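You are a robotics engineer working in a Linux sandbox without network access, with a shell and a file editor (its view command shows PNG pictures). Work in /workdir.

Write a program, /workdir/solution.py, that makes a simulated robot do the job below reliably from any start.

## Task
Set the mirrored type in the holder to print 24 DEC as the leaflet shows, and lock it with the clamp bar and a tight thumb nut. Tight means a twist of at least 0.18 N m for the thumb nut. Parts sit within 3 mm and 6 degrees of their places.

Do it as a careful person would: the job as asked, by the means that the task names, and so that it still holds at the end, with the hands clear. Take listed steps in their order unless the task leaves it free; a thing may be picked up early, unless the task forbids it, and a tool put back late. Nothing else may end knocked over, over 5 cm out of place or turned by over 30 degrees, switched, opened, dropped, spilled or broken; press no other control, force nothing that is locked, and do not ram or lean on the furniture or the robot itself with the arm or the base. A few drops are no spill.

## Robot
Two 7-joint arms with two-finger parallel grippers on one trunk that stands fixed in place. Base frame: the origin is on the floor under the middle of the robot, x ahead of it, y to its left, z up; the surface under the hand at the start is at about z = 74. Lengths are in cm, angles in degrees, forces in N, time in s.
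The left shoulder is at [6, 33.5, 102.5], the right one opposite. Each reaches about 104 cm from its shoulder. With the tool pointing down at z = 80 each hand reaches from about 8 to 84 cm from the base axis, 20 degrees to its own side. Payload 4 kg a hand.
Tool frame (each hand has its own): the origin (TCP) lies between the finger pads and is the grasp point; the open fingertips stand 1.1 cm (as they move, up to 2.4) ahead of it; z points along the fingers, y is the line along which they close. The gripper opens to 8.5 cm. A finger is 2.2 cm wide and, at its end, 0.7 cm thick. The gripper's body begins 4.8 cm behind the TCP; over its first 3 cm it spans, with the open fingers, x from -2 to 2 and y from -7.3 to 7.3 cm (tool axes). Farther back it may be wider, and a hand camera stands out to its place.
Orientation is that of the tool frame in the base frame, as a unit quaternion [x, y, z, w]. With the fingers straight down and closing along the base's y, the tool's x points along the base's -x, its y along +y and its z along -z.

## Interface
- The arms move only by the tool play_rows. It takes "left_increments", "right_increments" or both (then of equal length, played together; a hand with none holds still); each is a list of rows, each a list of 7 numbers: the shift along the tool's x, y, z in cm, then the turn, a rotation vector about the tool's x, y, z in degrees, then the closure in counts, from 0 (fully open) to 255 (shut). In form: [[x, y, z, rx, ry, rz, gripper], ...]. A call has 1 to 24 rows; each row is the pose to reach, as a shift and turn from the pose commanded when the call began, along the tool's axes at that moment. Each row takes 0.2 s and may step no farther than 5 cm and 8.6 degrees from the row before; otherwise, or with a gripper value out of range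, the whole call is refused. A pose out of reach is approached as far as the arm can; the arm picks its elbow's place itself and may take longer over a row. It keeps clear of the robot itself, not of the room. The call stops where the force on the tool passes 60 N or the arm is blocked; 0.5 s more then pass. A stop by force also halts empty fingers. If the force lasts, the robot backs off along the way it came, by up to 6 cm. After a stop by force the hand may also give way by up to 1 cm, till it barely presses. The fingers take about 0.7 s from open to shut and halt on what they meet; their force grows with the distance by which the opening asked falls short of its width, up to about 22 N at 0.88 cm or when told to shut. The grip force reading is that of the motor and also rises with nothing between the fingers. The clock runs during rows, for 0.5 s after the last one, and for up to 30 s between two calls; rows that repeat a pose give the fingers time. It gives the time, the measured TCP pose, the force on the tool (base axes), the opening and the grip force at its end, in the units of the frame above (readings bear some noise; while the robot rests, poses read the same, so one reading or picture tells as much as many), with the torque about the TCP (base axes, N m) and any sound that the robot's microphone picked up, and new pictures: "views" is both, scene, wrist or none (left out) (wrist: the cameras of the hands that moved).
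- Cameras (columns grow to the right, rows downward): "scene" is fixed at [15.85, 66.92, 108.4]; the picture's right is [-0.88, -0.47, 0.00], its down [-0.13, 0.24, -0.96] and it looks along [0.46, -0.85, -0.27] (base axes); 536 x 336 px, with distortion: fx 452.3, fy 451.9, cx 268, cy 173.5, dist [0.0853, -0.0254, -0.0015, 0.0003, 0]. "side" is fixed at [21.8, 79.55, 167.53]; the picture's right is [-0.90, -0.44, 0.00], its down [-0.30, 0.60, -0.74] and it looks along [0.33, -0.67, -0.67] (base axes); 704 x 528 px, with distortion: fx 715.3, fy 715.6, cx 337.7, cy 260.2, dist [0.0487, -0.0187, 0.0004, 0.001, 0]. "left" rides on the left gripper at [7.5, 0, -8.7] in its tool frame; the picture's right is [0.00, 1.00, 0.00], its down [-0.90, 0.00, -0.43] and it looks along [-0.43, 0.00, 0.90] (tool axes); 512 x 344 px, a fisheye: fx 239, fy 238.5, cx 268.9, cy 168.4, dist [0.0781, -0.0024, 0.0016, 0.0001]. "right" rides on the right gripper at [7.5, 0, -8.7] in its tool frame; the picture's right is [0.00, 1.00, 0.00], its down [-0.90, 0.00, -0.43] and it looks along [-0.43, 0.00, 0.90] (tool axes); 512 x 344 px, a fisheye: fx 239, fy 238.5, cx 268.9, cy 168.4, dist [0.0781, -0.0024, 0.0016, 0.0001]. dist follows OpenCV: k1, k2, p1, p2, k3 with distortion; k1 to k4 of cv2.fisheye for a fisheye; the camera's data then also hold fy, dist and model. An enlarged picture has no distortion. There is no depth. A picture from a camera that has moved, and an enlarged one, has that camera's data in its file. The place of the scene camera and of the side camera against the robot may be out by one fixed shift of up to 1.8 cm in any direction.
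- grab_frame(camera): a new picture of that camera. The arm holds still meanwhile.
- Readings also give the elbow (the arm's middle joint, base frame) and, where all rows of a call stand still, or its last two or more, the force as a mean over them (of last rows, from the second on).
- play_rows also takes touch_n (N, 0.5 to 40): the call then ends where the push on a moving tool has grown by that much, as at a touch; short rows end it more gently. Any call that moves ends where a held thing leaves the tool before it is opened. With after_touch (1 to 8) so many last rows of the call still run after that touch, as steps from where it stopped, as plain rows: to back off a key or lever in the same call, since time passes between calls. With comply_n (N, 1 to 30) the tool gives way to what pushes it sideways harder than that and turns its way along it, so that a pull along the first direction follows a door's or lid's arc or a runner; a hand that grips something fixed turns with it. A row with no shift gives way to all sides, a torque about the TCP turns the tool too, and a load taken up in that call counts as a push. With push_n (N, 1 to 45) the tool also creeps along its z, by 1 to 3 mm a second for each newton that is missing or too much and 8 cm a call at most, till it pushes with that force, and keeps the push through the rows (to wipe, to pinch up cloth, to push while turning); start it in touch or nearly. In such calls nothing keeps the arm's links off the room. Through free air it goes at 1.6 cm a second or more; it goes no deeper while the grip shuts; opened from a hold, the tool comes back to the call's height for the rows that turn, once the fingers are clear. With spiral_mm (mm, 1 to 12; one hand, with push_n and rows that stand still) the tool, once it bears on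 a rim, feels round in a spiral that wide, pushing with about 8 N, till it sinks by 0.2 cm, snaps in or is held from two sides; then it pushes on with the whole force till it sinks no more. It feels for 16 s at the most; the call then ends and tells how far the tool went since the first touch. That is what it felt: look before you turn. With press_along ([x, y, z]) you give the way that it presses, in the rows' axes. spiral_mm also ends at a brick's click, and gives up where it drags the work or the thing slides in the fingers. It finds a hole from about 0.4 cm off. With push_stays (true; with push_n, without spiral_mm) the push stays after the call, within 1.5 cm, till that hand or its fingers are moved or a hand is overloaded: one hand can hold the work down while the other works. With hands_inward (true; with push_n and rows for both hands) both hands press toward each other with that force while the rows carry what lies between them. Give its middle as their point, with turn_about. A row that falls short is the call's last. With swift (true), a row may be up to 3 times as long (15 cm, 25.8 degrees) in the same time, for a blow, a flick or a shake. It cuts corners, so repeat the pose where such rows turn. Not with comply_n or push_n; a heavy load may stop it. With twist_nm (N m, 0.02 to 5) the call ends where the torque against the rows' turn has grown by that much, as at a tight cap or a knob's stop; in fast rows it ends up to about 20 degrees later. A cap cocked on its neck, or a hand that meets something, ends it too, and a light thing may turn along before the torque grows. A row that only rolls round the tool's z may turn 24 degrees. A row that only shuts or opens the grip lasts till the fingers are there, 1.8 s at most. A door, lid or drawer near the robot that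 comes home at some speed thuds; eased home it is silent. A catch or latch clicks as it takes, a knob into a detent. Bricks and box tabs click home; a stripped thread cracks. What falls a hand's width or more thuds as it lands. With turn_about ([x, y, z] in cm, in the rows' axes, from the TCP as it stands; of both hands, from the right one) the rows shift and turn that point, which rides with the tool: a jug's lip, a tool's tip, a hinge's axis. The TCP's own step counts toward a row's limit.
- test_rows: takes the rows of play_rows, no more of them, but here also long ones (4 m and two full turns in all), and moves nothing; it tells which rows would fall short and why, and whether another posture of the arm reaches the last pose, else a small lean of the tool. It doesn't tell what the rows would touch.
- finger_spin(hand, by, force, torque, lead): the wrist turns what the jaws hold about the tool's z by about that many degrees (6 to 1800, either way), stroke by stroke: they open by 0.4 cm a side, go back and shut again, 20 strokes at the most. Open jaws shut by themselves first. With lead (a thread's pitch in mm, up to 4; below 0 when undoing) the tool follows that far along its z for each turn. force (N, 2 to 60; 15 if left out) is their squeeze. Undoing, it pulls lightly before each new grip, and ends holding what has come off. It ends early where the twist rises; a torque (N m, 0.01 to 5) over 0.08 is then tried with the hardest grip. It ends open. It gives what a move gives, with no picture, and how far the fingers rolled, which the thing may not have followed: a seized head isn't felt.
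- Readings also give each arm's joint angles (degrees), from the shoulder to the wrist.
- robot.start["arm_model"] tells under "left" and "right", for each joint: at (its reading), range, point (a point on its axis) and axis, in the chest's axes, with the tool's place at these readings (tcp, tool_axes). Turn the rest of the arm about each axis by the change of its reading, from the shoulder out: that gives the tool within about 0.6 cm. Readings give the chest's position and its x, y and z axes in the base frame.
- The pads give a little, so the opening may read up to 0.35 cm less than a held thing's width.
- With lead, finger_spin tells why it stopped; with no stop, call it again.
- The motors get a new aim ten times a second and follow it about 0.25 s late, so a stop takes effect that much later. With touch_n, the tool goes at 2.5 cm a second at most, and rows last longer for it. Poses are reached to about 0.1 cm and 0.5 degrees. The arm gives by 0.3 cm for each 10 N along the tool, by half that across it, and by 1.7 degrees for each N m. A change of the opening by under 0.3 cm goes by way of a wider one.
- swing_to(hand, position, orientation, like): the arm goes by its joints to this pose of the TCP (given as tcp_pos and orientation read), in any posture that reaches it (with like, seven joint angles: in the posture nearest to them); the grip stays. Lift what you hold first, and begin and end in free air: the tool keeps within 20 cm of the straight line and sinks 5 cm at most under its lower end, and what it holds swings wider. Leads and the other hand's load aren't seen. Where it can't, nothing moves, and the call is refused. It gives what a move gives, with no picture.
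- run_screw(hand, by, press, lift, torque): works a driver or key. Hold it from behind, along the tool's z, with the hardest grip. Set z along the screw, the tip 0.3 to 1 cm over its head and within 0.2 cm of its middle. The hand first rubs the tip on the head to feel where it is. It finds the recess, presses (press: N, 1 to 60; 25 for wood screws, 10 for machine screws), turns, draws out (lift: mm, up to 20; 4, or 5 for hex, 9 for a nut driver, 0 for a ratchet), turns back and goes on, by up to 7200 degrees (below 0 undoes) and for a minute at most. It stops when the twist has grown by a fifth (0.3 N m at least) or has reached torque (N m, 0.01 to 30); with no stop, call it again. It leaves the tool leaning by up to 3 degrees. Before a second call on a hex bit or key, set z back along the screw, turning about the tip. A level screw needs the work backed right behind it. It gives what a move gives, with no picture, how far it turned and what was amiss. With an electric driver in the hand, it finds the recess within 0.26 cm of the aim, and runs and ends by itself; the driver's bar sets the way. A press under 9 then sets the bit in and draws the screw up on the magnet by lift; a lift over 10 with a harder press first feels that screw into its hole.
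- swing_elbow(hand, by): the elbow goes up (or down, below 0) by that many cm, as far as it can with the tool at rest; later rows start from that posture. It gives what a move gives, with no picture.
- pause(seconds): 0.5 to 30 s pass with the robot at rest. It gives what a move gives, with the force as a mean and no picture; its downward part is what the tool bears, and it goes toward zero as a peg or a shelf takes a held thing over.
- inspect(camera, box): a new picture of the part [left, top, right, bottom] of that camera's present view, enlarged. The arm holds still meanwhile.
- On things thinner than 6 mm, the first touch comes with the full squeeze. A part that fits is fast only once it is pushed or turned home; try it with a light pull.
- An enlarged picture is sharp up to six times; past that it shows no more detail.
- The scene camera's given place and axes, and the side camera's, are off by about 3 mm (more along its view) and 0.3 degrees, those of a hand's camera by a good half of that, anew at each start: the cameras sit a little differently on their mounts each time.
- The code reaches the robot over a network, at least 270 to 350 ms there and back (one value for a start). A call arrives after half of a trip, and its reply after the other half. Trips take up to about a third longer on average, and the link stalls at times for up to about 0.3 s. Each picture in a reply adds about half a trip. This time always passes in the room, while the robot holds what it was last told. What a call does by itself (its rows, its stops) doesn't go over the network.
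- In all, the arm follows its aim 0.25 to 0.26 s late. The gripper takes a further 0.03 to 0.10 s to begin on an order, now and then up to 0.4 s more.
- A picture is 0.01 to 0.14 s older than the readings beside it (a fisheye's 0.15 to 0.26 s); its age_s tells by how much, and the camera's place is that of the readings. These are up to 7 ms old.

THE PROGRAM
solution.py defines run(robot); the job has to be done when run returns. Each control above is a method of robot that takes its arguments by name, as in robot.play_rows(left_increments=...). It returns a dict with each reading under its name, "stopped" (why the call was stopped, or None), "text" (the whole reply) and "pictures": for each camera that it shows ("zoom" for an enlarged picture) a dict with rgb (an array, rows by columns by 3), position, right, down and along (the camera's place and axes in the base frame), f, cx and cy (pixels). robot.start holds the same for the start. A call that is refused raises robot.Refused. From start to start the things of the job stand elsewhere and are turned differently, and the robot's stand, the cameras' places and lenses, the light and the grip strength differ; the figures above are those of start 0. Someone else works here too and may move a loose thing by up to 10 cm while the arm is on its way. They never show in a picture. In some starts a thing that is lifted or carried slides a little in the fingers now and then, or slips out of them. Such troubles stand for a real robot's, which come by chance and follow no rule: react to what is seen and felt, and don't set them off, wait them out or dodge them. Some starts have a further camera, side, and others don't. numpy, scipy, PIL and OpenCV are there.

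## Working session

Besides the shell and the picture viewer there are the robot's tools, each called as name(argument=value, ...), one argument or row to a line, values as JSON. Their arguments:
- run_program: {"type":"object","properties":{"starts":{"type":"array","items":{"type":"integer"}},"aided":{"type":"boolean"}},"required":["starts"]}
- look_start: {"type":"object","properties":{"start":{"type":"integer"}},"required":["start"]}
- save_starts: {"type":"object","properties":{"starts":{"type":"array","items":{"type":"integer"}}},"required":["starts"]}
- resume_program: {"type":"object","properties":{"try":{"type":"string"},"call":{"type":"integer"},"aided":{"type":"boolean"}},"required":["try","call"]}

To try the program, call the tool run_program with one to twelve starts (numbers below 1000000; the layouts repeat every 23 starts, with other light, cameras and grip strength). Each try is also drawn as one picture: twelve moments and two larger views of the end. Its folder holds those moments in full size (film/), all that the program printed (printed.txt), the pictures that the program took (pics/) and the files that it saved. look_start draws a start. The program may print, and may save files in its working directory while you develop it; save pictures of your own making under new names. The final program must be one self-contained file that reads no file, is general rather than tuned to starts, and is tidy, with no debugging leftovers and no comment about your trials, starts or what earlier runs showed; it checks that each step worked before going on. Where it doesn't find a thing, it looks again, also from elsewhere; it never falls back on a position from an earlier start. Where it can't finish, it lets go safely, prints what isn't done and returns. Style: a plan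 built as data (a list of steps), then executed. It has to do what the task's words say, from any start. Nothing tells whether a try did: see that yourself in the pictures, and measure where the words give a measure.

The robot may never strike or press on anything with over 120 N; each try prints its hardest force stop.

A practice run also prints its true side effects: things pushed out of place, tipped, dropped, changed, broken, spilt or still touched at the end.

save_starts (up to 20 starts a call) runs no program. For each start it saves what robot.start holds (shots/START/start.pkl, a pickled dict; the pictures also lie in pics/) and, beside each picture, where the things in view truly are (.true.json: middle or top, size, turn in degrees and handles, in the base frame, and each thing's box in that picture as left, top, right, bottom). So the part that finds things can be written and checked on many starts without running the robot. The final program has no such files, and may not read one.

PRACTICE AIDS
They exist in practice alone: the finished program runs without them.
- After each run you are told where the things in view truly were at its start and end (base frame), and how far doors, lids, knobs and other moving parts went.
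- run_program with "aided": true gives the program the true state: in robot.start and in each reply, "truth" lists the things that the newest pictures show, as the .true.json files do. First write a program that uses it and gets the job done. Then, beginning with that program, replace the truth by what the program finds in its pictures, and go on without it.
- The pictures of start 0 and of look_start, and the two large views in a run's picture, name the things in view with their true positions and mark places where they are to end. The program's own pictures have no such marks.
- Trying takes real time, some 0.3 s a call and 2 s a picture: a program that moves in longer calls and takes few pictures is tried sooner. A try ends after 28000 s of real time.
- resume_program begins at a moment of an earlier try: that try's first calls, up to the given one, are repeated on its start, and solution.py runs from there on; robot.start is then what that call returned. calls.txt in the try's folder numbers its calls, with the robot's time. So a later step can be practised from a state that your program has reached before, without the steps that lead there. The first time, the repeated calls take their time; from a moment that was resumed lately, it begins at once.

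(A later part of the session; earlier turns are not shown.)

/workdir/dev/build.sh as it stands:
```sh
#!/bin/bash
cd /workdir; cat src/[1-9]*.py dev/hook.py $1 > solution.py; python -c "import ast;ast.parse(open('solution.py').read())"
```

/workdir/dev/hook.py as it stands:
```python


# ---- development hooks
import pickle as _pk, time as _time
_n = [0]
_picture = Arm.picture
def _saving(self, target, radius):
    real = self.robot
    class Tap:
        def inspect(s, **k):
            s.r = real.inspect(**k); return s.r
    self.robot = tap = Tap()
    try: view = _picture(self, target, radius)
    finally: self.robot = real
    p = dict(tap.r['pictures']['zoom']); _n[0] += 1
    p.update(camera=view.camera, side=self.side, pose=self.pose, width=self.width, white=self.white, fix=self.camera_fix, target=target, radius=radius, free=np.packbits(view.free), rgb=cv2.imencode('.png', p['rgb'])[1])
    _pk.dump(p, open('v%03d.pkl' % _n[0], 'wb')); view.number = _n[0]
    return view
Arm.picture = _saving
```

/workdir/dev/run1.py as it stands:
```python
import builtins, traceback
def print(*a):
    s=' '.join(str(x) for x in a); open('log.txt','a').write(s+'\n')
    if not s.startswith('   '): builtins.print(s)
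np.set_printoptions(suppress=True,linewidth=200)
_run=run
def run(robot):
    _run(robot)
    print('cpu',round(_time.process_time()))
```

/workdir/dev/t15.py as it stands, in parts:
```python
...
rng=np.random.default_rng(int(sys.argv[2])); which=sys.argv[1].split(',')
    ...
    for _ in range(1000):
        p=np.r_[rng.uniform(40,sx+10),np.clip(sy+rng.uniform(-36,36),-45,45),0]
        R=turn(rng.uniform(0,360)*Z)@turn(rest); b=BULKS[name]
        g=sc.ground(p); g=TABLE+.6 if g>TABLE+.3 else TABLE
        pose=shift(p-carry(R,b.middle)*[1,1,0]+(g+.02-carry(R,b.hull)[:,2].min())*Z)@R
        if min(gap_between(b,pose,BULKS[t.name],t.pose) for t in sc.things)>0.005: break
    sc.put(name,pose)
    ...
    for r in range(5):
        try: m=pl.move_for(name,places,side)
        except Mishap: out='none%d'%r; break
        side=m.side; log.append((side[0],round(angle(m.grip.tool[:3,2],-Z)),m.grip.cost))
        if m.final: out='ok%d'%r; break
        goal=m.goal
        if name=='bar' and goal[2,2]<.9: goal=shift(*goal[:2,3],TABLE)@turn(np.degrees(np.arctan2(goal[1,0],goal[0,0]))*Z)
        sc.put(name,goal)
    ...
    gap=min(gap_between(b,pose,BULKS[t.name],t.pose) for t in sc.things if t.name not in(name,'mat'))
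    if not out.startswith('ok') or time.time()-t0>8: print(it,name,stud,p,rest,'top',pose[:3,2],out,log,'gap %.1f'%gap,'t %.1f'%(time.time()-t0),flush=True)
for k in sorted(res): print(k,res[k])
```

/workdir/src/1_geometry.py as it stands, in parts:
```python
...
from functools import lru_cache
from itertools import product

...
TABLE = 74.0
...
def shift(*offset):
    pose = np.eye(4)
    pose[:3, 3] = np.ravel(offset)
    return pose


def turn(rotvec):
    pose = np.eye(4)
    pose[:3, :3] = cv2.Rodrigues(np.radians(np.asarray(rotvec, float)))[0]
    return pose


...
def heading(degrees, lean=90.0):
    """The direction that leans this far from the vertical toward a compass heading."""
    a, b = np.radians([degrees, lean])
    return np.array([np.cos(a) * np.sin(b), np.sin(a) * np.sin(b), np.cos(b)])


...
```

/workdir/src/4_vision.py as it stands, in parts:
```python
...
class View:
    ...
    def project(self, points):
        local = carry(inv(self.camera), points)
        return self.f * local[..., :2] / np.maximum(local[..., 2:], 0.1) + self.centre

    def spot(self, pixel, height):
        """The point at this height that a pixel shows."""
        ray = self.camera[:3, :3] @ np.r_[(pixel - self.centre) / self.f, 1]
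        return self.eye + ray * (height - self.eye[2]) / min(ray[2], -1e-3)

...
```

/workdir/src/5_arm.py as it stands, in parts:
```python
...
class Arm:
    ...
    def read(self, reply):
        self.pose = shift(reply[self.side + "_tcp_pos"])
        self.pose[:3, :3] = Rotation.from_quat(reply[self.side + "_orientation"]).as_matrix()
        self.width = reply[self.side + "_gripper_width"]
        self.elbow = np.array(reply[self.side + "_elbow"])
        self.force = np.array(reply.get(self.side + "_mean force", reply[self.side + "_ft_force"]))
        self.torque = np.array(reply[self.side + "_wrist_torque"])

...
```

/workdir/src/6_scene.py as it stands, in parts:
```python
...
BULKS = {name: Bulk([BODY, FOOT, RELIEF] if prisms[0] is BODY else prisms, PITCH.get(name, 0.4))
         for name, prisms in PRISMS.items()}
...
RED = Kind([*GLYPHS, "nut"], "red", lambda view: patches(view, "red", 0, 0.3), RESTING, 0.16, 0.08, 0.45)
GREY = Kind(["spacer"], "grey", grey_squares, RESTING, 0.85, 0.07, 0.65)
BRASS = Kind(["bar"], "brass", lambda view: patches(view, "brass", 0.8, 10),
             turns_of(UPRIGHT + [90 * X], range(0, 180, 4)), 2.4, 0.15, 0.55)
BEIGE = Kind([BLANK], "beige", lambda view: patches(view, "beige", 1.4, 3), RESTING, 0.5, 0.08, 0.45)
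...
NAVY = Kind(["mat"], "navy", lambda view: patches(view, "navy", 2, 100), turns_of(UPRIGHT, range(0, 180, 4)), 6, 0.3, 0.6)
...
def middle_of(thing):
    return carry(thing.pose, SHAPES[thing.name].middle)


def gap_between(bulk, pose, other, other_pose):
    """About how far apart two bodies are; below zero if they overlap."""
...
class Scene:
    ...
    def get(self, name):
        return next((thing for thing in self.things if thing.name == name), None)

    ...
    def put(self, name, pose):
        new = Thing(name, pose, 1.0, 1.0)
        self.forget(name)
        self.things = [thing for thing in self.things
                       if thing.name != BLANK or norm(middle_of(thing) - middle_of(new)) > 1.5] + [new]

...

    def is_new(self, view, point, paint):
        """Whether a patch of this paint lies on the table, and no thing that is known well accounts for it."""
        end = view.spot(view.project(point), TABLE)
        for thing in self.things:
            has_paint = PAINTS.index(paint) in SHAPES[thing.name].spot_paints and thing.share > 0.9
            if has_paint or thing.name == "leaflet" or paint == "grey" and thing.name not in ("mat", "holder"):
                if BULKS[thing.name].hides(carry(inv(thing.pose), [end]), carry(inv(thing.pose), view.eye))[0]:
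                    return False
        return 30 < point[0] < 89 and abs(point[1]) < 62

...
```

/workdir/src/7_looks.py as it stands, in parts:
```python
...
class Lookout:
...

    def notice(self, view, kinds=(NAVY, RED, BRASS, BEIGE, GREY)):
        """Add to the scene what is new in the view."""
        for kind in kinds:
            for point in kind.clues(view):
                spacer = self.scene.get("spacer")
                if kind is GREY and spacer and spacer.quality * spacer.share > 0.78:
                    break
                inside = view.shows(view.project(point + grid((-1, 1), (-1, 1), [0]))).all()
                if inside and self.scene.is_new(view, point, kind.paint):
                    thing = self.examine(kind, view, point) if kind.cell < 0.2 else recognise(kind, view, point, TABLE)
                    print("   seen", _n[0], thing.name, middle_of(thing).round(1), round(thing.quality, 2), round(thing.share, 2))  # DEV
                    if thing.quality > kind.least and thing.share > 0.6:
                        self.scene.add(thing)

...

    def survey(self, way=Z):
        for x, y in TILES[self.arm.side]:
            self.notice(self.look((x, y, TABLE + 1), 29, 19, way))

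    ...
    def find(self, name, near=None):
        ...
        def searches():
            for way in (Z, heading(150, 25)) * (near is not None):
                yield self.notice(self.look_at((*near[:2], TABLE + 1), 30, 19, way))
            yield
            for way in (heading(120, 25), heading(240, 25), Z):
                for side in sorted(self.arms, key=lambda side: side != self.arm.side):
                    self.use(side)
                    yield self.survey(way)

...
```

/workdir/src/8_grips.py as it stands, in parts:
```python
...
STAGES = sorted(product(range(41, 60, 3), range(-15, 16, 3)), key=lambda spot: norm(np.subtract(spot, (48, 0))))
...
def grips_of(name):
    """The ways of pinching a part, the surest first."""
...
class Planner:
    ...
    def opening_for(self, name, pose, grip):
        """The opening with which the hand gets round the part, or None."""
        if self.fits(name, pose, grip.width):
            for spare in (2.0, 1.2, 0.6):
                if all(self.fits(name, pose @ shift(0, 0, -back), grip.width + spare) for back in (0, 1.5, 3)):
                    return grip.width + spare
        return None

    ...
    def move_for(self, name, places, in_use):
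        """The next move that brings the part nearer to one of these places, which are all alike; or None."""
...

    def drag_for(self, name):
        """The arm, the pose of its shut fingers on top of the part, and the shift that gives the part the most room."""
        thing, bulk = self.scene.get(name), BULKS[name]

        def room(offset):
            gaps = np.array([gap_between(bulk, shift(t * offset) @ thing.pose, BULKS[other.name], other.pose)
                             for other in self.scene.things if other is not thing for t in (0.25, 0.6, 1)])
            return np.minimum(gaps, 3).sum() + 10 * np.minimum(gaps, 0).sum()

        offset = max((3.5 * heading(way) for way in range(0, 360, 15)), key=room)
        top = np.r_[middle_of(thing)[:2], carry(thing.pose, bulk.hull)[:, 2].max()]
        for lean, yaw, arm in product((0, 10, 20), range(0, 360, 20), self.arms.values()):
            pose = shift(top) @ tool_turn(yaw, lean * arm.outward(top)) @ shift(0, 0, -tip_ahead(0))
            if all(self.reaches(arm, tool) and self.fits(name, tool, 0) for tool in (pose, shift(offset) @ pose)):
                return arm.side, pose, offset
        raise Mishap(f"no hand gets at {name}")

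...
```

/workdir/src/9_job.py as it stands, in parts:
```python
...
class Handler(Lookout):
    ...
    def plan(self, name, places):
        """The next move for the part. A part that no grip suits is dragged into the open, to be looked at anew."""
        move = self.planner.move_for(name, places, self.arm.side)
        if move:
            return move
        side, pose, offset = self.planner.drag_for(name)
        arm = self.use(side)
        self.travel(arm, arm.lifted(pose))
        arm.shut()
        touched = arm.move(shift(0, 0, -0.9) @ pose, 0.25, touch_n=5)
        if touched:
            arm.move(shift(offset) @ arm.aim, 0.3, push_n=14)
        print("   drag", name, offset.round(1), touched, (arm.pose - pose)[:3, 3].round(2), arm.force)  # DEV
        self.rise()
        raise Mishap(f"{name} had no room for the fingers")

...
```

```bash
cd /workdir; python - <<'EOF'
def sub(path, old, new):
    s=open(path).read()
    assert s.count(old)==1, (path, old, s.count(old))
    open(path,'w').write(s.replace(old,new))
sub('src/6_scene.py','''    def is_new(self, view, point, paint):
        """Whether a patch of this paint lies on the table, and no thing that is known well accounts for it."""
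        end = view.spot(view.project(point), TABLE)
''','''    def is_new(self, view, point, paint, sought):
        """Whether a patch of this paint lies on the table, and no thing that is known well accounts for it."""
        end = view.spot(view.project(point), TABLE)
        under_spacer = ("mat", "holder") if sought == "spacer" else ("mat",)
''')
sub('src/6_scene.py','''not in ("mat", "holder"):
                if BULKS''','''not in under_spacer:
                if BULKS''')
sub('src/7_looks.py','kinds=(NAVY, RED, BRASS, BEIGE, GREY)):','kinds=(NAVY, RED, BRASS, BEIGE, GREY), sought=None):')
sub('src/7_looks.py','is_new(view, point, kind.paint):','is_new(view, point, kind.paint, sought):')
sub('src/7_looks.py','''    def survey(self, way=Z):''','''    def survey(self, way=Z, sought=None):''')
sub('src/7_looks.py','29, 19, way))','29, 19, way), sought=sought)')
sub('src/7_looks.py','30, 19, way))\n            yield\n','30, 19, way), sought=name)\n            yield\n')
sub('src/7_looks.py','yield self.survey(way)','yield self.survey(way, name)')
s=open('src/8_grips.py').read()
a=s.index('    def drag_for'); b=s.index('        top = np.r_[')
s=s[:a]+'''    def drag_for(self, name, in_use):
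        """The arm, the pose of its shut fingers on top of the part, and the shift that best lets a hand take the part."""
        thing, bulk = self.scene.get(name), BULKS[name]
        takes = list(islice(self.takes(name, grips_of(name), in_use), 8))

        def merit(offset):
            gaps = np.array([min(gap_between(bulk, shift(t * offset) @ thing.pose, BULKS[other.name], other.pose)
                                 for other in self.scene.things if other is not thing) for t in (0.1, 0.4, 0.7, 1)])
            opening = max((self.opening_for(name, shift(offset) @ tool, grip) or grip.width) - grip.width
                          for _, grip, _, tool in takes) if takes else 0
            farness = norm((middle_of(thing) + offset)[:2] - STAGES[0])
            return 10 * np.minimum(gaps, 0.3).sum() + 2 * opening - 0.1 * farness - 0.1 * norm(offset)

        offset = max((length * heading(way) for length in (2, 4, 7) for way in range(0, 360, 20)), key=merit)
'''+s[b:]
open('src/8_grips.py','w').write(s)
sub('src/9_job.py','drag_for(name)','drag_for(name, self.arm.side)')
sub('src/1_geometry.py','import product','import islice, product')
EOF
cd dev; python - <<'EOF'
s=open('t15.py').read()
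s=s.replace('''        try: m=pl.move_for(name,places,side)
        except Mishap: out='none%d'%r; break
''','''        m=pl.move_for(name,places,side)
        if m is None:
            try: side,tp,off=pl.drag_for(name,side)
            except Mishap: out='none%d'%r; break
            log.append(('drag',off.round(1).tolist())); sc.put(name,shift(off)@sc.get(name).pose); continue
''').replace("or time.time()-t0>8","or 'drag' in str(log)")
s=s.replace("p=np.r_[rng.uniform(40,sx+10),np.clip(sy+rng.uniform(-36,36),-45,45),0]","p=np.r_[rng.uniform(sx-12,sx+10),np.clip(sy+rng.uniform(-32,32),-45,45),0]")
s=s.replace("for t in sc.things)>0.005: break","for t in sc.things)>0.005 and min(gap_between(b,pose,BULKS[t.name],t.pose) for t in sc.things if t.name!='mat' or g==TABLE)<0.9: break")
s=s.replace("R=turn(rng.uniform(0,360)*Z)","R=turn((rng.integers(4)*90+rng.normal()*10)*Z)")
open('t15b.py','w').write(s)
EOF
(timeout 560 python t15b.py bar,bar,nut 3 45 > ../tmp/o1.txt &) ; timeout 560 python t15b.py 2,spacer,C,E 4 70 > ../tmp/o2.txt; sleep 5; cat ../tmp/o1.txt ../tmp/o2.txt | grep -v "ok[0-9]') "
```

```text
3 bar (71.7, 7.5) [63.67 23.3   0.  ] [0. 0. 0.] top [0. 0. 1.] ok1 [('drag', [-5.4, -4.5, 0.0]), ('l', 0, 2)] gap 0.2 t 7.1
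8 nut (66.7, 7.5) [68.78 16.68  0.  ] [ 0. 90.  0.] top [ 0.96 -0.28  0.  ] ok3 [('drag', [3.8, -1.4, 0.0]), ('l', 90, 0), ('l', 58, 6), ('l', 0, 0)] gap 0.0 t 12.1
11 nut (61.7, 12.5) [52.33 40.92  0.  ] [180.   0.   0.] top [ 0.  0. -1.] ok3 [('drag', [-5.4, -4.5, 0.0]), ('l', 135, 6), ('l', 58, 6), ('l', 0, 0)] gap 0.8 t 7.4
16 bar (66.7, -2.5) [56.6  17.43  0.  ] [0. 0. 0.] top [0. 0. 1.] ok1 [('drag', [-7.0, 0.0, 0.0]), ('r', 0, 2)] gap 0.4 t 10.9
19 bar (61.7, 2.5) [ 62.93 -22.23   0.  ] [0. 0. 0.] top [0. 0. 1.] ok1 [('drag', [3.5, 6.1, 0.0]), ('r', 0, 2)] gap 0.1 t 6.6
20 nut (71.7, -7.5) [76.91 15.82  0.  ] [180.   0.   0.] top [-0.  0. -1.] ok3 [('drag', [3.1, -2.6, 0.0]), ('l', 150, 18), ('l', 58, 6), ('r', 0, 0)] gap 7.7 t 8.4
35 nut (71.7, 7.5) [68.73 23.77  0.  ] [ 0. 90.  0.] top [-1.   -0.03  0.  ] ok2 [('drag', [-3.5, -6.1, 0.0]), ('r', 58, 0), ('l', 0, 0)] gap 0.5 t 16.4
36 bar (61.7, 12.5) [66.56 16.89  0.  ] [0. 0. 0.] top [0. 0. 1.] ok1 [('drag', [1.5, -1.3, 0.0]), ('l', 0, 2)] gap 0.4 t 25.3
9 spacer (61.7, 2.5) [ 59.32 -24.81   0.  ] [90.  0.  0.] top [ 0.16 -0.99  0.  ] ok3 [('drag', [-1.0, 1.7, 0.0]), ('r', 90, 0), ('r', 58, 0), ('r', 0, 2)] gap 0.1 t 22.3
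13 spacer (71.7, 7.5) [64.26 -0.69  0.  ] [ 0. 90.  0.] top [0.03 1.   0.  ] ok2 [('drag', [-4.0, 0.0, 0.0]), ('l', 58, 50), ('l', 0, 2)] gap 0.3 t 18.2
22 C (61.7, 2.5) [ 52.23 -15.6    0.  ] [ 0. 90.  0.] top [0.23 0.97 0.  ] ok2 [('drag', [-1.2, 6.9, 0.0]), ('l', 58, 46), ('l', 0, 2)] gap 0.2 t 22.1
32 2 (61.7, 12.5) [52.64 31.91  0.  ] [ -0. -90.  -0.] top [0.29 0.96 0.  ] none0 [] gap 0.2 t 11.4
37 spacer (71.7, 7.5) [64.51  5.9   0.  ] [180.   0.   0.] top [ 0.  0. -1.] ok3 [('drag', [-3.8, -1.4, 0.0]), ('r', 165, 0), ('r', 58, 2), ('l', 0, 2)] gap 0.4 t 26.0
38 C (71.7, -7.5) [ 73.06 -32.2    0.  ] [90.  0.  0.] top [ 0.93 -0.38  0.  ] ok3 [('drag', [6.6, 2.4, 0.0]), ('r', 105, 0), ('r', 58, 0), ('r', 0, 2)] gap 0.6 t 22.3
40 2 (71.7, 7.5) [63.78  6.3   0.  ] [ -0. -90.  -0.] top [0.98 0.21 0.  ] ok3 [('drag', [-1.9, -0.7, 0.0]), ('l', 90, 8), ('l', 58, 14), ('l', 0, 0)] gap 0.6 t 14.1
41 spacer (61.7, 12.5) [57.24 22.25  0.  ] [90.  0.  0.] top [0.99 0.12 0.  ] ok2 [('drag', [-4.0, 0.0, 0.0]), ('l', 58, 0), ('l', 0, 2)] gap 0.0 t 13.9
42 C (61.7, 2.5) [62.08 -7.05  0.  ] [180.   0.   0.] top [-0.  0. -1.] ok3 [('drag', [2.0, -3.5, 0.0]), ('r', 165, 0), ('r', 58, 2), ('r', 0, 2)] gap 0.0 t 19.5
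52 2 (61.7, 12.5) [59.06 33.79  0.  ] [ 0. 90.  0.] top [-0.01 -1.    0.  ] ok2 [('drag', [1.2, -6.9, 0.0]), ('l', 45, 12), ('l', 0, 0)] gap 0.5 t 14.1
('2', (-0.0, -90.0, -0.0), 'none0') 1
```

```bash
cd /workdir; dev/build.sh dev/run1.py
```

```text
(no output)
```

run_program(
  starts=[24,25,27,29,31,32,30,34],
)

```text
start 24: the program ran to its end; ended at 815 s after 329 calls; force stops 0; side effects: none; picture: runs/020_start24/film.png
truly, at the start (base frame, cm): letter c block middle [67.0, 43.4, 75.5], turned 176.0 degrees; letter d block middle [40.8, 29.3, 75.5], turned 154.0 degrees; letter e block middle [73.6, 30.4, 75.5], turned 23.0 degrees; figure two block middle [49.4, 5.7, 75.5], turned 62.0 degrees; blank spacer middle [63.4, -22.8, 75.6], turned 129.0 degrees; figure four block middle [53.6, -21.9, 76.1], turned -127.0 degrees; clamp bar middle [69.5, 17.0, 74.5], turned 134.0 degrees; thumb nut middle [72.8, 5.7, 75.3], turned 4.0 degrees; letter a block middle [55.3, 31.5, 76.1], turned -88.0 degrees; letter n block middle [55.3, 43.5, 76.1], turned -87.0 degrees; figure five block middle [55.3, -6.5, 76.1], turned -87.0 degrees; figure six block middle [61.9, -15.5, 76.1], turned -85.0 degrees
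truly, at the end (base frame, cm): letter c block middle [58.8, 17.9, 77.1], turned -90.0 degrees; letter d block middle [58.8, 13.5, 77.1], turned -90.0 degrees; letter e block middle [58.8, 15.7, 77.1], turned -90.0 degrees; figure two block middle [58.8, 6.9, 77.1], turned -90.0 degrees; blank spacer middle [58.8, 11.3, 76.8], turned -90.0 degrees; figure four block middle [58.8, 9.1, 77.1], turned -90.0 degrees; clamp bar middle [61.7, 12.5, 77.1], turned -90.0 degrees; thumb nut middle [61.7, 12.5, 79.0], turned 2.0 degrees; letter n block middle [55.3, 43.5, 76.1], turned -87.0 degrees; letter a block middle [55.3, 31.5, 76.1], turned -88.0 degrees; figure six block middle [61.9, -15.5, 76.1], turned -85.0 degrees; figure five block middle [55.3, -6.5, 76.1], turned -87.0 degrees
Could not set the D in the holder: the right arm stopped on its way: the pose is out of reach.
Done: the type is set and locked.
cpu 80

start 25: the program ran to its end; ended at 803 s after 330 calls; force stops 0; side effects: none; picture: runs/020_start25/film.png
truly, at the start (base frame, cm): letter c block middle [54.9, 14.5, 75.5], turned 91.0 degrees; letter d block middle [77.7, 27.0, 75.5], turned 27.0 degrees; letter e block middle [52.9, 7.1, 75.5], turned -157.0 degrees; figure two block middle [62.1, -25.1, 76.1], turned -157.0 degrees; blank spacer middle [62.2, -3.0, 75.4], turned -42.0 degrees; figure four block middle [75.4, -20.9, 75.5], turned -178.0 degrees; clamp bar middle [76.7, 8.4, 74.5], turned 102.0 degrees; thumb nut middle [75.0, -13.3, 75.3], turned 160.0 degrees; letter a block middle [60.3, 26.5, 76.1], turned -88.0 degrees; letter n block middle [60.3, 38.5, 76.1], turned -87.0 degrees; figure five block middle [60.3, -11.5, 76.1], turned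 -87.0 degrees; figure six block middle [66.9, -20.5, 76.1], turned -85.0 degrees
truly, at the end (base frame, cm): letter c block middle [63.8, 12.9, 77.1], turned -90.0 degrees; letter d block middle [63.8, 8.5, 77.1], turned -90.0 degrees; letter e block middle [63.8, 10.7, 77.1], turned -90.0 degrees; figure two block middle [63.8, 1.9, 77.1], turned -90.0 degrees; blank spacer middle [63.8, 6.3, 76.8], turned -90.0 degrees; figure four block middle [63.8, 4.1, 77.1], turned -90.0 degrees; clamp bar middle [66.7, 7.5, 77.1], turned 90.0 degrees; thumb nut middle [66.7, 7.5, 79.0], turned 57.0 degrees; letter n block middle [60.3, 38.5, 76.1], turned -87.0 degrees; letter a block middle [60.3, 26.5, 76.1], turned -88.0 degrees; figure six block middle [66.9, -20.5, 76.1], turned -85.0 degrees; figure five block middle [60.3, -11.5, 76.1], turned -87.0 degrees
Could not set the C in the holder: C slipped out of the fingers.
Done: the type is set and locked.
cpu 85

start 27: the program ran to its end; ended at 913 s after 378 calls; force stops 0; side effects: none; picture: runs/020_start27/film.png
truly, at the start (base frame, cm): letter c block middle [69.1, 18.4, 76.1], turned -51.0 degrees; letter d block middle [58.7, 24.6, 75.1], turned 137.0 degrees; letter e block middle [75.1, 25.2, 76.1], turned -16.0 degrees; figure two block middle [64.7, -33.9, 76.1], turned 68.0 degrees; blank spacer middle [71.5, -22.0, 75.5], turned -89.0 degrees; figure four block middle [55.6, -15.3, 75.5], turned 68.0 degrees; clamp bar middle [80.5, -4.6, 74.5], turned -80.0 degrees; thumb nut middle [73.7, -43.1, 75.3], turned -14.0 degrees; figure five block middle [65.3, -26.5, 76.1], turned -87.0 degrees; letter n block middle [65.3, 23.5, 76.1], turned -87.0 degrees;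 letter a block middle [65.3, 11.5, 76.1], turned -88.0 degrees; figure six block middle [71.9, -35.5, 76.1], turned -85.0 degrees
truly, at the end (base frame, cm): letter c block middle [68.8, -2.0, 77.1], turned -90.0 degrees; letter d block middle [68.8, -6.4, 77.1], turned -90.0 degrees; letter e block middle [68.8, -4.2, 77.1], turned -90.0 degrees; figure two block middle [68.8, -13.1, 77.1], turned -90.0 degrees; blank spacer middle [68.8, -8.6, 76.8], turned -90.0 degrees; figure four block middle [68.8, -10.9, 77.1], turned -90.0 degrees; clamp bar middle [71.7, -7.5, 77.1], turned 90.0 degrees; thumb nut middle [71.7, -7.5, 79.0], turned 29.0 degrees; figure five block middle [65.3, -26.5, 76.1], turned -87.0 degrees; letter n block middle [65.3, 23.5, 76.1], turned -87.0 degrees; figure six block middle [71.9, -35.5, 76.1], turned -85.0 degrees; letter a block middle [65.3, 11.5, 76.1], turned -88.0 degrees
Could not set the spacer in the holder: spacer slipped out of the fingers.
Could not set the D in the holder: D slipped out of the fingers.
Done: the type is set and locked.
cpu 86

start 29: the program ran to its end; ended at 955 s after 386 calls; force stops 0; side effects: none; picture: runs/020_start29/film.png
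truly, at the start (base frame, cm): letter c block middle [63.8, -8.0, 75.5], turned -71.0 degrees; letter d block middle [78.5, 21.9, 75.5], turned -85.0 degrees; letter e block middle [73.5, 1.1, 75.5], turned -75.0 degrees; figure two block middle [52.2, -6.5, 75.5], turned 35.0 degrees; blank spacer middle [73.8, -18.0, 75.2], turned 83.0 degrees; figure four block middle [52.2, -36.8, 75.5], turned -115.0 degrees; clamp bar middle [72.7, 13.7, 74.5], turned -95.0 degrees; thumb nut middle [46.7, 0.8, 75.3], turned 92.0 degrees; letter a block middle [55.3, 21.5, 76.1], turned -88.0 degrees; letter n block middle [55.3, 33.5, 76.1], turned -87.0 degrees; figure five block middle [55.3, -16.5, 76.1], turned -87.0 degrees; figure six block middle [61.9, -25.5, 76.1], turned -85.0 degrees
truly, at the end (base frame, cm): letter c block middle [58.8, 8.0, 77.1], turned -90.0 degrees; letter d block middle [58.8, 3.5, 77.1], turned -90.0 degrees; letter e block middle [58.8, 5.7, 77.1], turned -90.0 degrees; figure two block middle [58.8, -3.1, 77.1], turned -90.0 degrees; blank spacer middle [58.8, 1.3, 76.8], turned -90.0 degrees; figure four block middle [58.8, -0.9, 77.1], turned -90.0 degrees; clamp bar middle [61.7, 2.5, 77.1], turned 90.0 degrees; thumb nut middle [61.7, 2.5, 79.0], turned -60.0 degrees; letter n block middle [55.3, 33.5, 76.1], turned -87.0 degrees; letter a block middle [55.3, 21.5, 76.1], turned -88.0 degrees; figure six block middle [61.9, -25.5, 76.1], turned -85.0 degrees; figure five block middle [55.3, -16.5, 76.1], turned -87.0 degrees
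Could not tighten the thumb nut: nut did not go into its place.
Done: the type is set and locked.
cpu 97

start 31: the program ran to its end; ended at 884 s after 362 calls; force stops 0; side effects: none; picture: runs/020_start31/film.png
truly, at the start (base frame, cm): letter c block middle [59.1, -13.5, 75.5], turned 34.0 degrees; letter d block middle [45.1, 21.7, 75.5], turned 75.0 degrees; letter e block middle [66.2, 17.6, 76.1], turned -151.0 degrees; figure two block middle [60.4, -30.3, 76.1], turned 37.0 degrees; blank spacer middle [79.9, -20.8, 75.2], turned -11.0 degrees; figure four block middle [62.7, -35.7, 76.1], turned -92.0 degrees; clamp bar middle [49.8, 4.2, 74.5], turned 142.0 degrees; thumb nut middle [73.8, -13.7, 75.3], turned -152.0 degrees; figure five block middle [60.3, -21.5, 76.1], turned -87.0 degrees; letter a block middle [60.3, 16.5, 76.1], turned -88.0 degrees; letter n block middle [60.3, 28.5, 76.1], turned -87.0 degrees; figure six block middle [66.9, -30.5, 76.1], turned -85.0 degrees
truly, at the end (base frame, cm): letter c block middle [63.8, 3.0, 77.1], turned -91.0 degrees; letter d block middle [63.8, -1.5, 77.1], turned -90.0 degrees; letter e block middle [63.8, 0.7, 77.1], turned -90.0 degrees; figure two block middle [63.8, -8.1, 77.1], turned -90.0 degrees; blank spacer middle [63.8, -3.7, 76.8], turned -90.0 degrees; figure four block middle [63.8, -5.9, 77.1], turned -90.0 degrees; clamp bar middle [66.7, -2.5, 77.1], turned -91.0 degrees; thumb nut middle [66.7, -2.5, 79.0], turned 88.0 degrees; letter n block middle [60.3, 28.5, 76.1], turned -87.0 degrees; figure five block middle [60.3, -21.5, 76.1], turned -87.0 degrees; figure six block middle [66.9, -30.5, 76.1], turned -85.0 degrees; letter a block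 middle [60.3, 16.5, 76.1], turned -88.0 degrees
Could not tighten the thumb nut: nut did not go into its place.
Done: the type is set and locked.
cpu 95

start 32: the program ran to its end; ended at 804 s after 310 calls; force stops 0; side effects: none; picture: runs/020_start32/film.png
truly, at the start (base frame, cm): letter c block middle [70.1, 30.5, 75.5], turned -128.0 degrees; letter d block middle [43.4, 16.6, 75.5], turned -97.0 degrees; letter e block middle [53.9, 51.4, 75.5], turned 46.0 degrees; figure two block middle [40.1, -24.7, 75.5], turned 129.0 degrees; blank spacer middle [52.9, 1.7, 75.2], turned 170.0 degrees; figure four block middle [72.9, 3.2, 75.5], turned -161.0 degrees; clamp bar middle [51.6, 12.1, 74.5], turned -66.0 degrees; thumb nut middle [64.4, -1.2, 75.3], turned -72.0 degrees; letter n block middle [55.3, 43.5, 76.1], turned -87.0 degrees; figure five block middle [55.3, -6.5, 76.1], turned -87.0 degrees; letter a block middle [55.3, 31.5, 76.1], turned -88.0 degrees; figure six block middle [61.9, -15.5, 76.1], turned -85.0 degrees
truly, at the end (base frame, cm): letter c block middle [58.8, 17.9, 77.1], turned -91.0 degrees; letter d block middle [58.8, 13.5, 77.1], turned -90.0 degrees; letter e block middle [58.9, 15.7, 77.1], turned -90.0 degrees; figure two block middle [58.8, 6.9, 77.1], turned -90.0 degrees; blank spacer middle [58.8, 11.3, 76.8], turned -90.0 degrees; figure four block middle [58.8, 9.1, 77.1], turned -90.0 degrees; clamp bar middle [61.7, 12.5, 77.1], turned 90.0 degrees; thumb nut middle [61.7, 12.5, 79.0], turned 119.0 degrees; letter n block middle [55.3, 43.5, 76.1], turned -87.0 degrees; letter a block middle [55.3, 31.5, 76.1], turned -88.0 degrees; figure six block middle [61.9, -15.5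, 76.1], turned -85.0 degrees; figure five block middle [55.3, -6.5, 76.1], turned -87.0 degrees
Done: the type is set and locked.
cpu 87

start 30: the program ran to its end; ended at 1191 s after 498 calls; force stops 0; side effects: none; picture: runs/020_start30/film.png
truly, at the start (base frame, cm): letter c block middle [47.1, 15.9, 75.5], turned 77.0 degrees; letter d block middle [74.6, 12.2, 75.5], turned 29.0 degrees; letter e block middle [65.5, 9.3, 75.5], turned -14.0 degrees; figure two block middle [74.8, -7.1, 75.5], turned 86.0 degrees; blank spacer middle [64.8, -16.6, 75.8], turned 99.0 degrees; figure four block middle [48.1, -2.0, 75.5], turned 149.0 degrees; clamp bar middle [61.7, 15.3, 74.5], turned 5.0 degrees; thumb nut middle [61.6, -33.0, 75.3], turned 12.0 degrees; figure five block middle [55.3, -16.5, 76.1], turned -87.0 degrees; letter a block middle [55.3, 21.5, 76.1], turned -88.0 degrees; letter n block middle [55.3, 33.5, 76.1], turned -87.0 degrees; figure six block middle [61.9, -25.5, 76.1], turned -85.0 degrees
truly, at the end (base frame, cm): letter c block middle [58.8, 8.0, 77.1], turned -90.0 degrees; letter d block middle [58.8, 3.5, 77.1], turned -90.0 degrees; letter e block middle [58.8, 5.8, 77.1], turned -90.0 degrees; figure two block middle [58.8, -3.1, 77.1], turned -90.0 degrees; blank spacer middle [58.8, 1.3, 76.8], turned -90.0 degrees; figure four block middle [58.8, -0.9, 77.1], turned -90.0 degrees; clamp bar middle [61.7, 2.5, 77.1], turned 90.0 degrees; thumb nut middle [61.7, 2.5, 79.0], turned -156.0 degrees; letter n block middle [55.3, 33.5, 76.1], turned -87.0 degrees; letter a block middle [55.3, 21.5, 76.1], turned -88.0 degrees; figure six block middle [61.9, -25.5, 76.1], turned -85.0 degrees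; figure five block middle [55.3, -16.5, 76.1], turned -87.0 degrees
Could not set the spacer in the holder: spacer could not be measured.
Could not set the D in the holder: D is not in its place.
Could not lay on the clamp bar: bar had no room for the fingers.
Done: the type is set and locked.
cpu 138

start 34: the program ran to its end; ended at 760 s after 302 calls; force stops 0; side effects: none; picture: runs/020_start34/film.png
truly, at the start (base frame, cm): letter c block middle [51.8, 3.8, 75.5], turned 93.0 degrees; letter d block middle [60.2, 29.5, 76.1], turned 141.0 degrees; letter e block middle [51.3, 23.4, 75.5], turned 83.0 degrees; figure two block middle [49.6, -11.6, 75.9], turned -61.0 degrees; blank spacer middle [71.3, -0.9, 75.2], turned -41.0 degrees; figure four block middle [49.5, -19.2, 75.9], turned 86.0 degrees; clamp bar middle [70.5, 19.9, 74.5], turned -86.0 degrees; thumb nut middle [46.9, 9.1, 75.3], turned 34.0 degrees; letter n block middle [55.3, 43.5, 76.1], turned -87.0 degrees; letter a block middle [55.3, 31.5, 76.1], turned -88.0 degrees; figure five block middle [55.3, -6.5, 76.1], turned -87.0 degrees; figure six block middle [61.9, -15.5, 76.1], turned -85.0 degrees
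truly, at the end (base frame, cm): letter c block middle [58.8, 17.9, 77.1], turned -90.0 degrees; letter d block middle [58.8, 13.5, 77.1], turned -90.0 degrees; letter e block middle [58.8, 15.7, 77.1], turned -90.0 degrees; figure two block middle [58.8, 6.9, 77.1], turned -90.0 degrees; blank spacer middle [58.8, 11.3, 76.8], turned -90.0 degrees; figure four block middle [58.8, 9.1, 77.1], turned -90.0 degrees; clamp bar middle [61.7, 12.5, 77.1], turned 90.0 degrees; thumb nut middle [61.7, 12.5, 79.0], turned 59.0 degrees; letter n block middle [55.3, 43.5, 76.1], turned -87.0 degrees; letter a block middle [55.3, 31.5, 76.1], turned -88.0 degrees; figure six block middle [61.9, -15.5, 76.1], turned -85.0 degrees; figure five block middle [55.3, -6.5, 76.1], turned -87.0 degrees
Done: the type is set and locked.
cpu 69
```

```bash
cd /workdir; ls; wc -l src/* solution.py; ls runs | tail -20
```

```text
dev
mont.py
pics
runs
shots
solution.py
src
start0
tmp
    76 src/1_geometry.py
   131 src/2_shapes.py
    75 src/3_parts.py
   266 src/4_vision.py
   161 src/5_arm.py
   159 src/6_scene.py
   167 src/7_looks.py
   165 src/8_grips.py
   415 src/9_job.py
  1643 solution.py
  3258 total
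016_start11
016_start4
017_start0
017_start3
017_start4
017_start5
018_start10
018_start4
018_start7
018_start9
019_start10
019_start7
020_start24
020_start25
020_start27
020_start29
020_start30
020_start31
020_start32
020_start34
```

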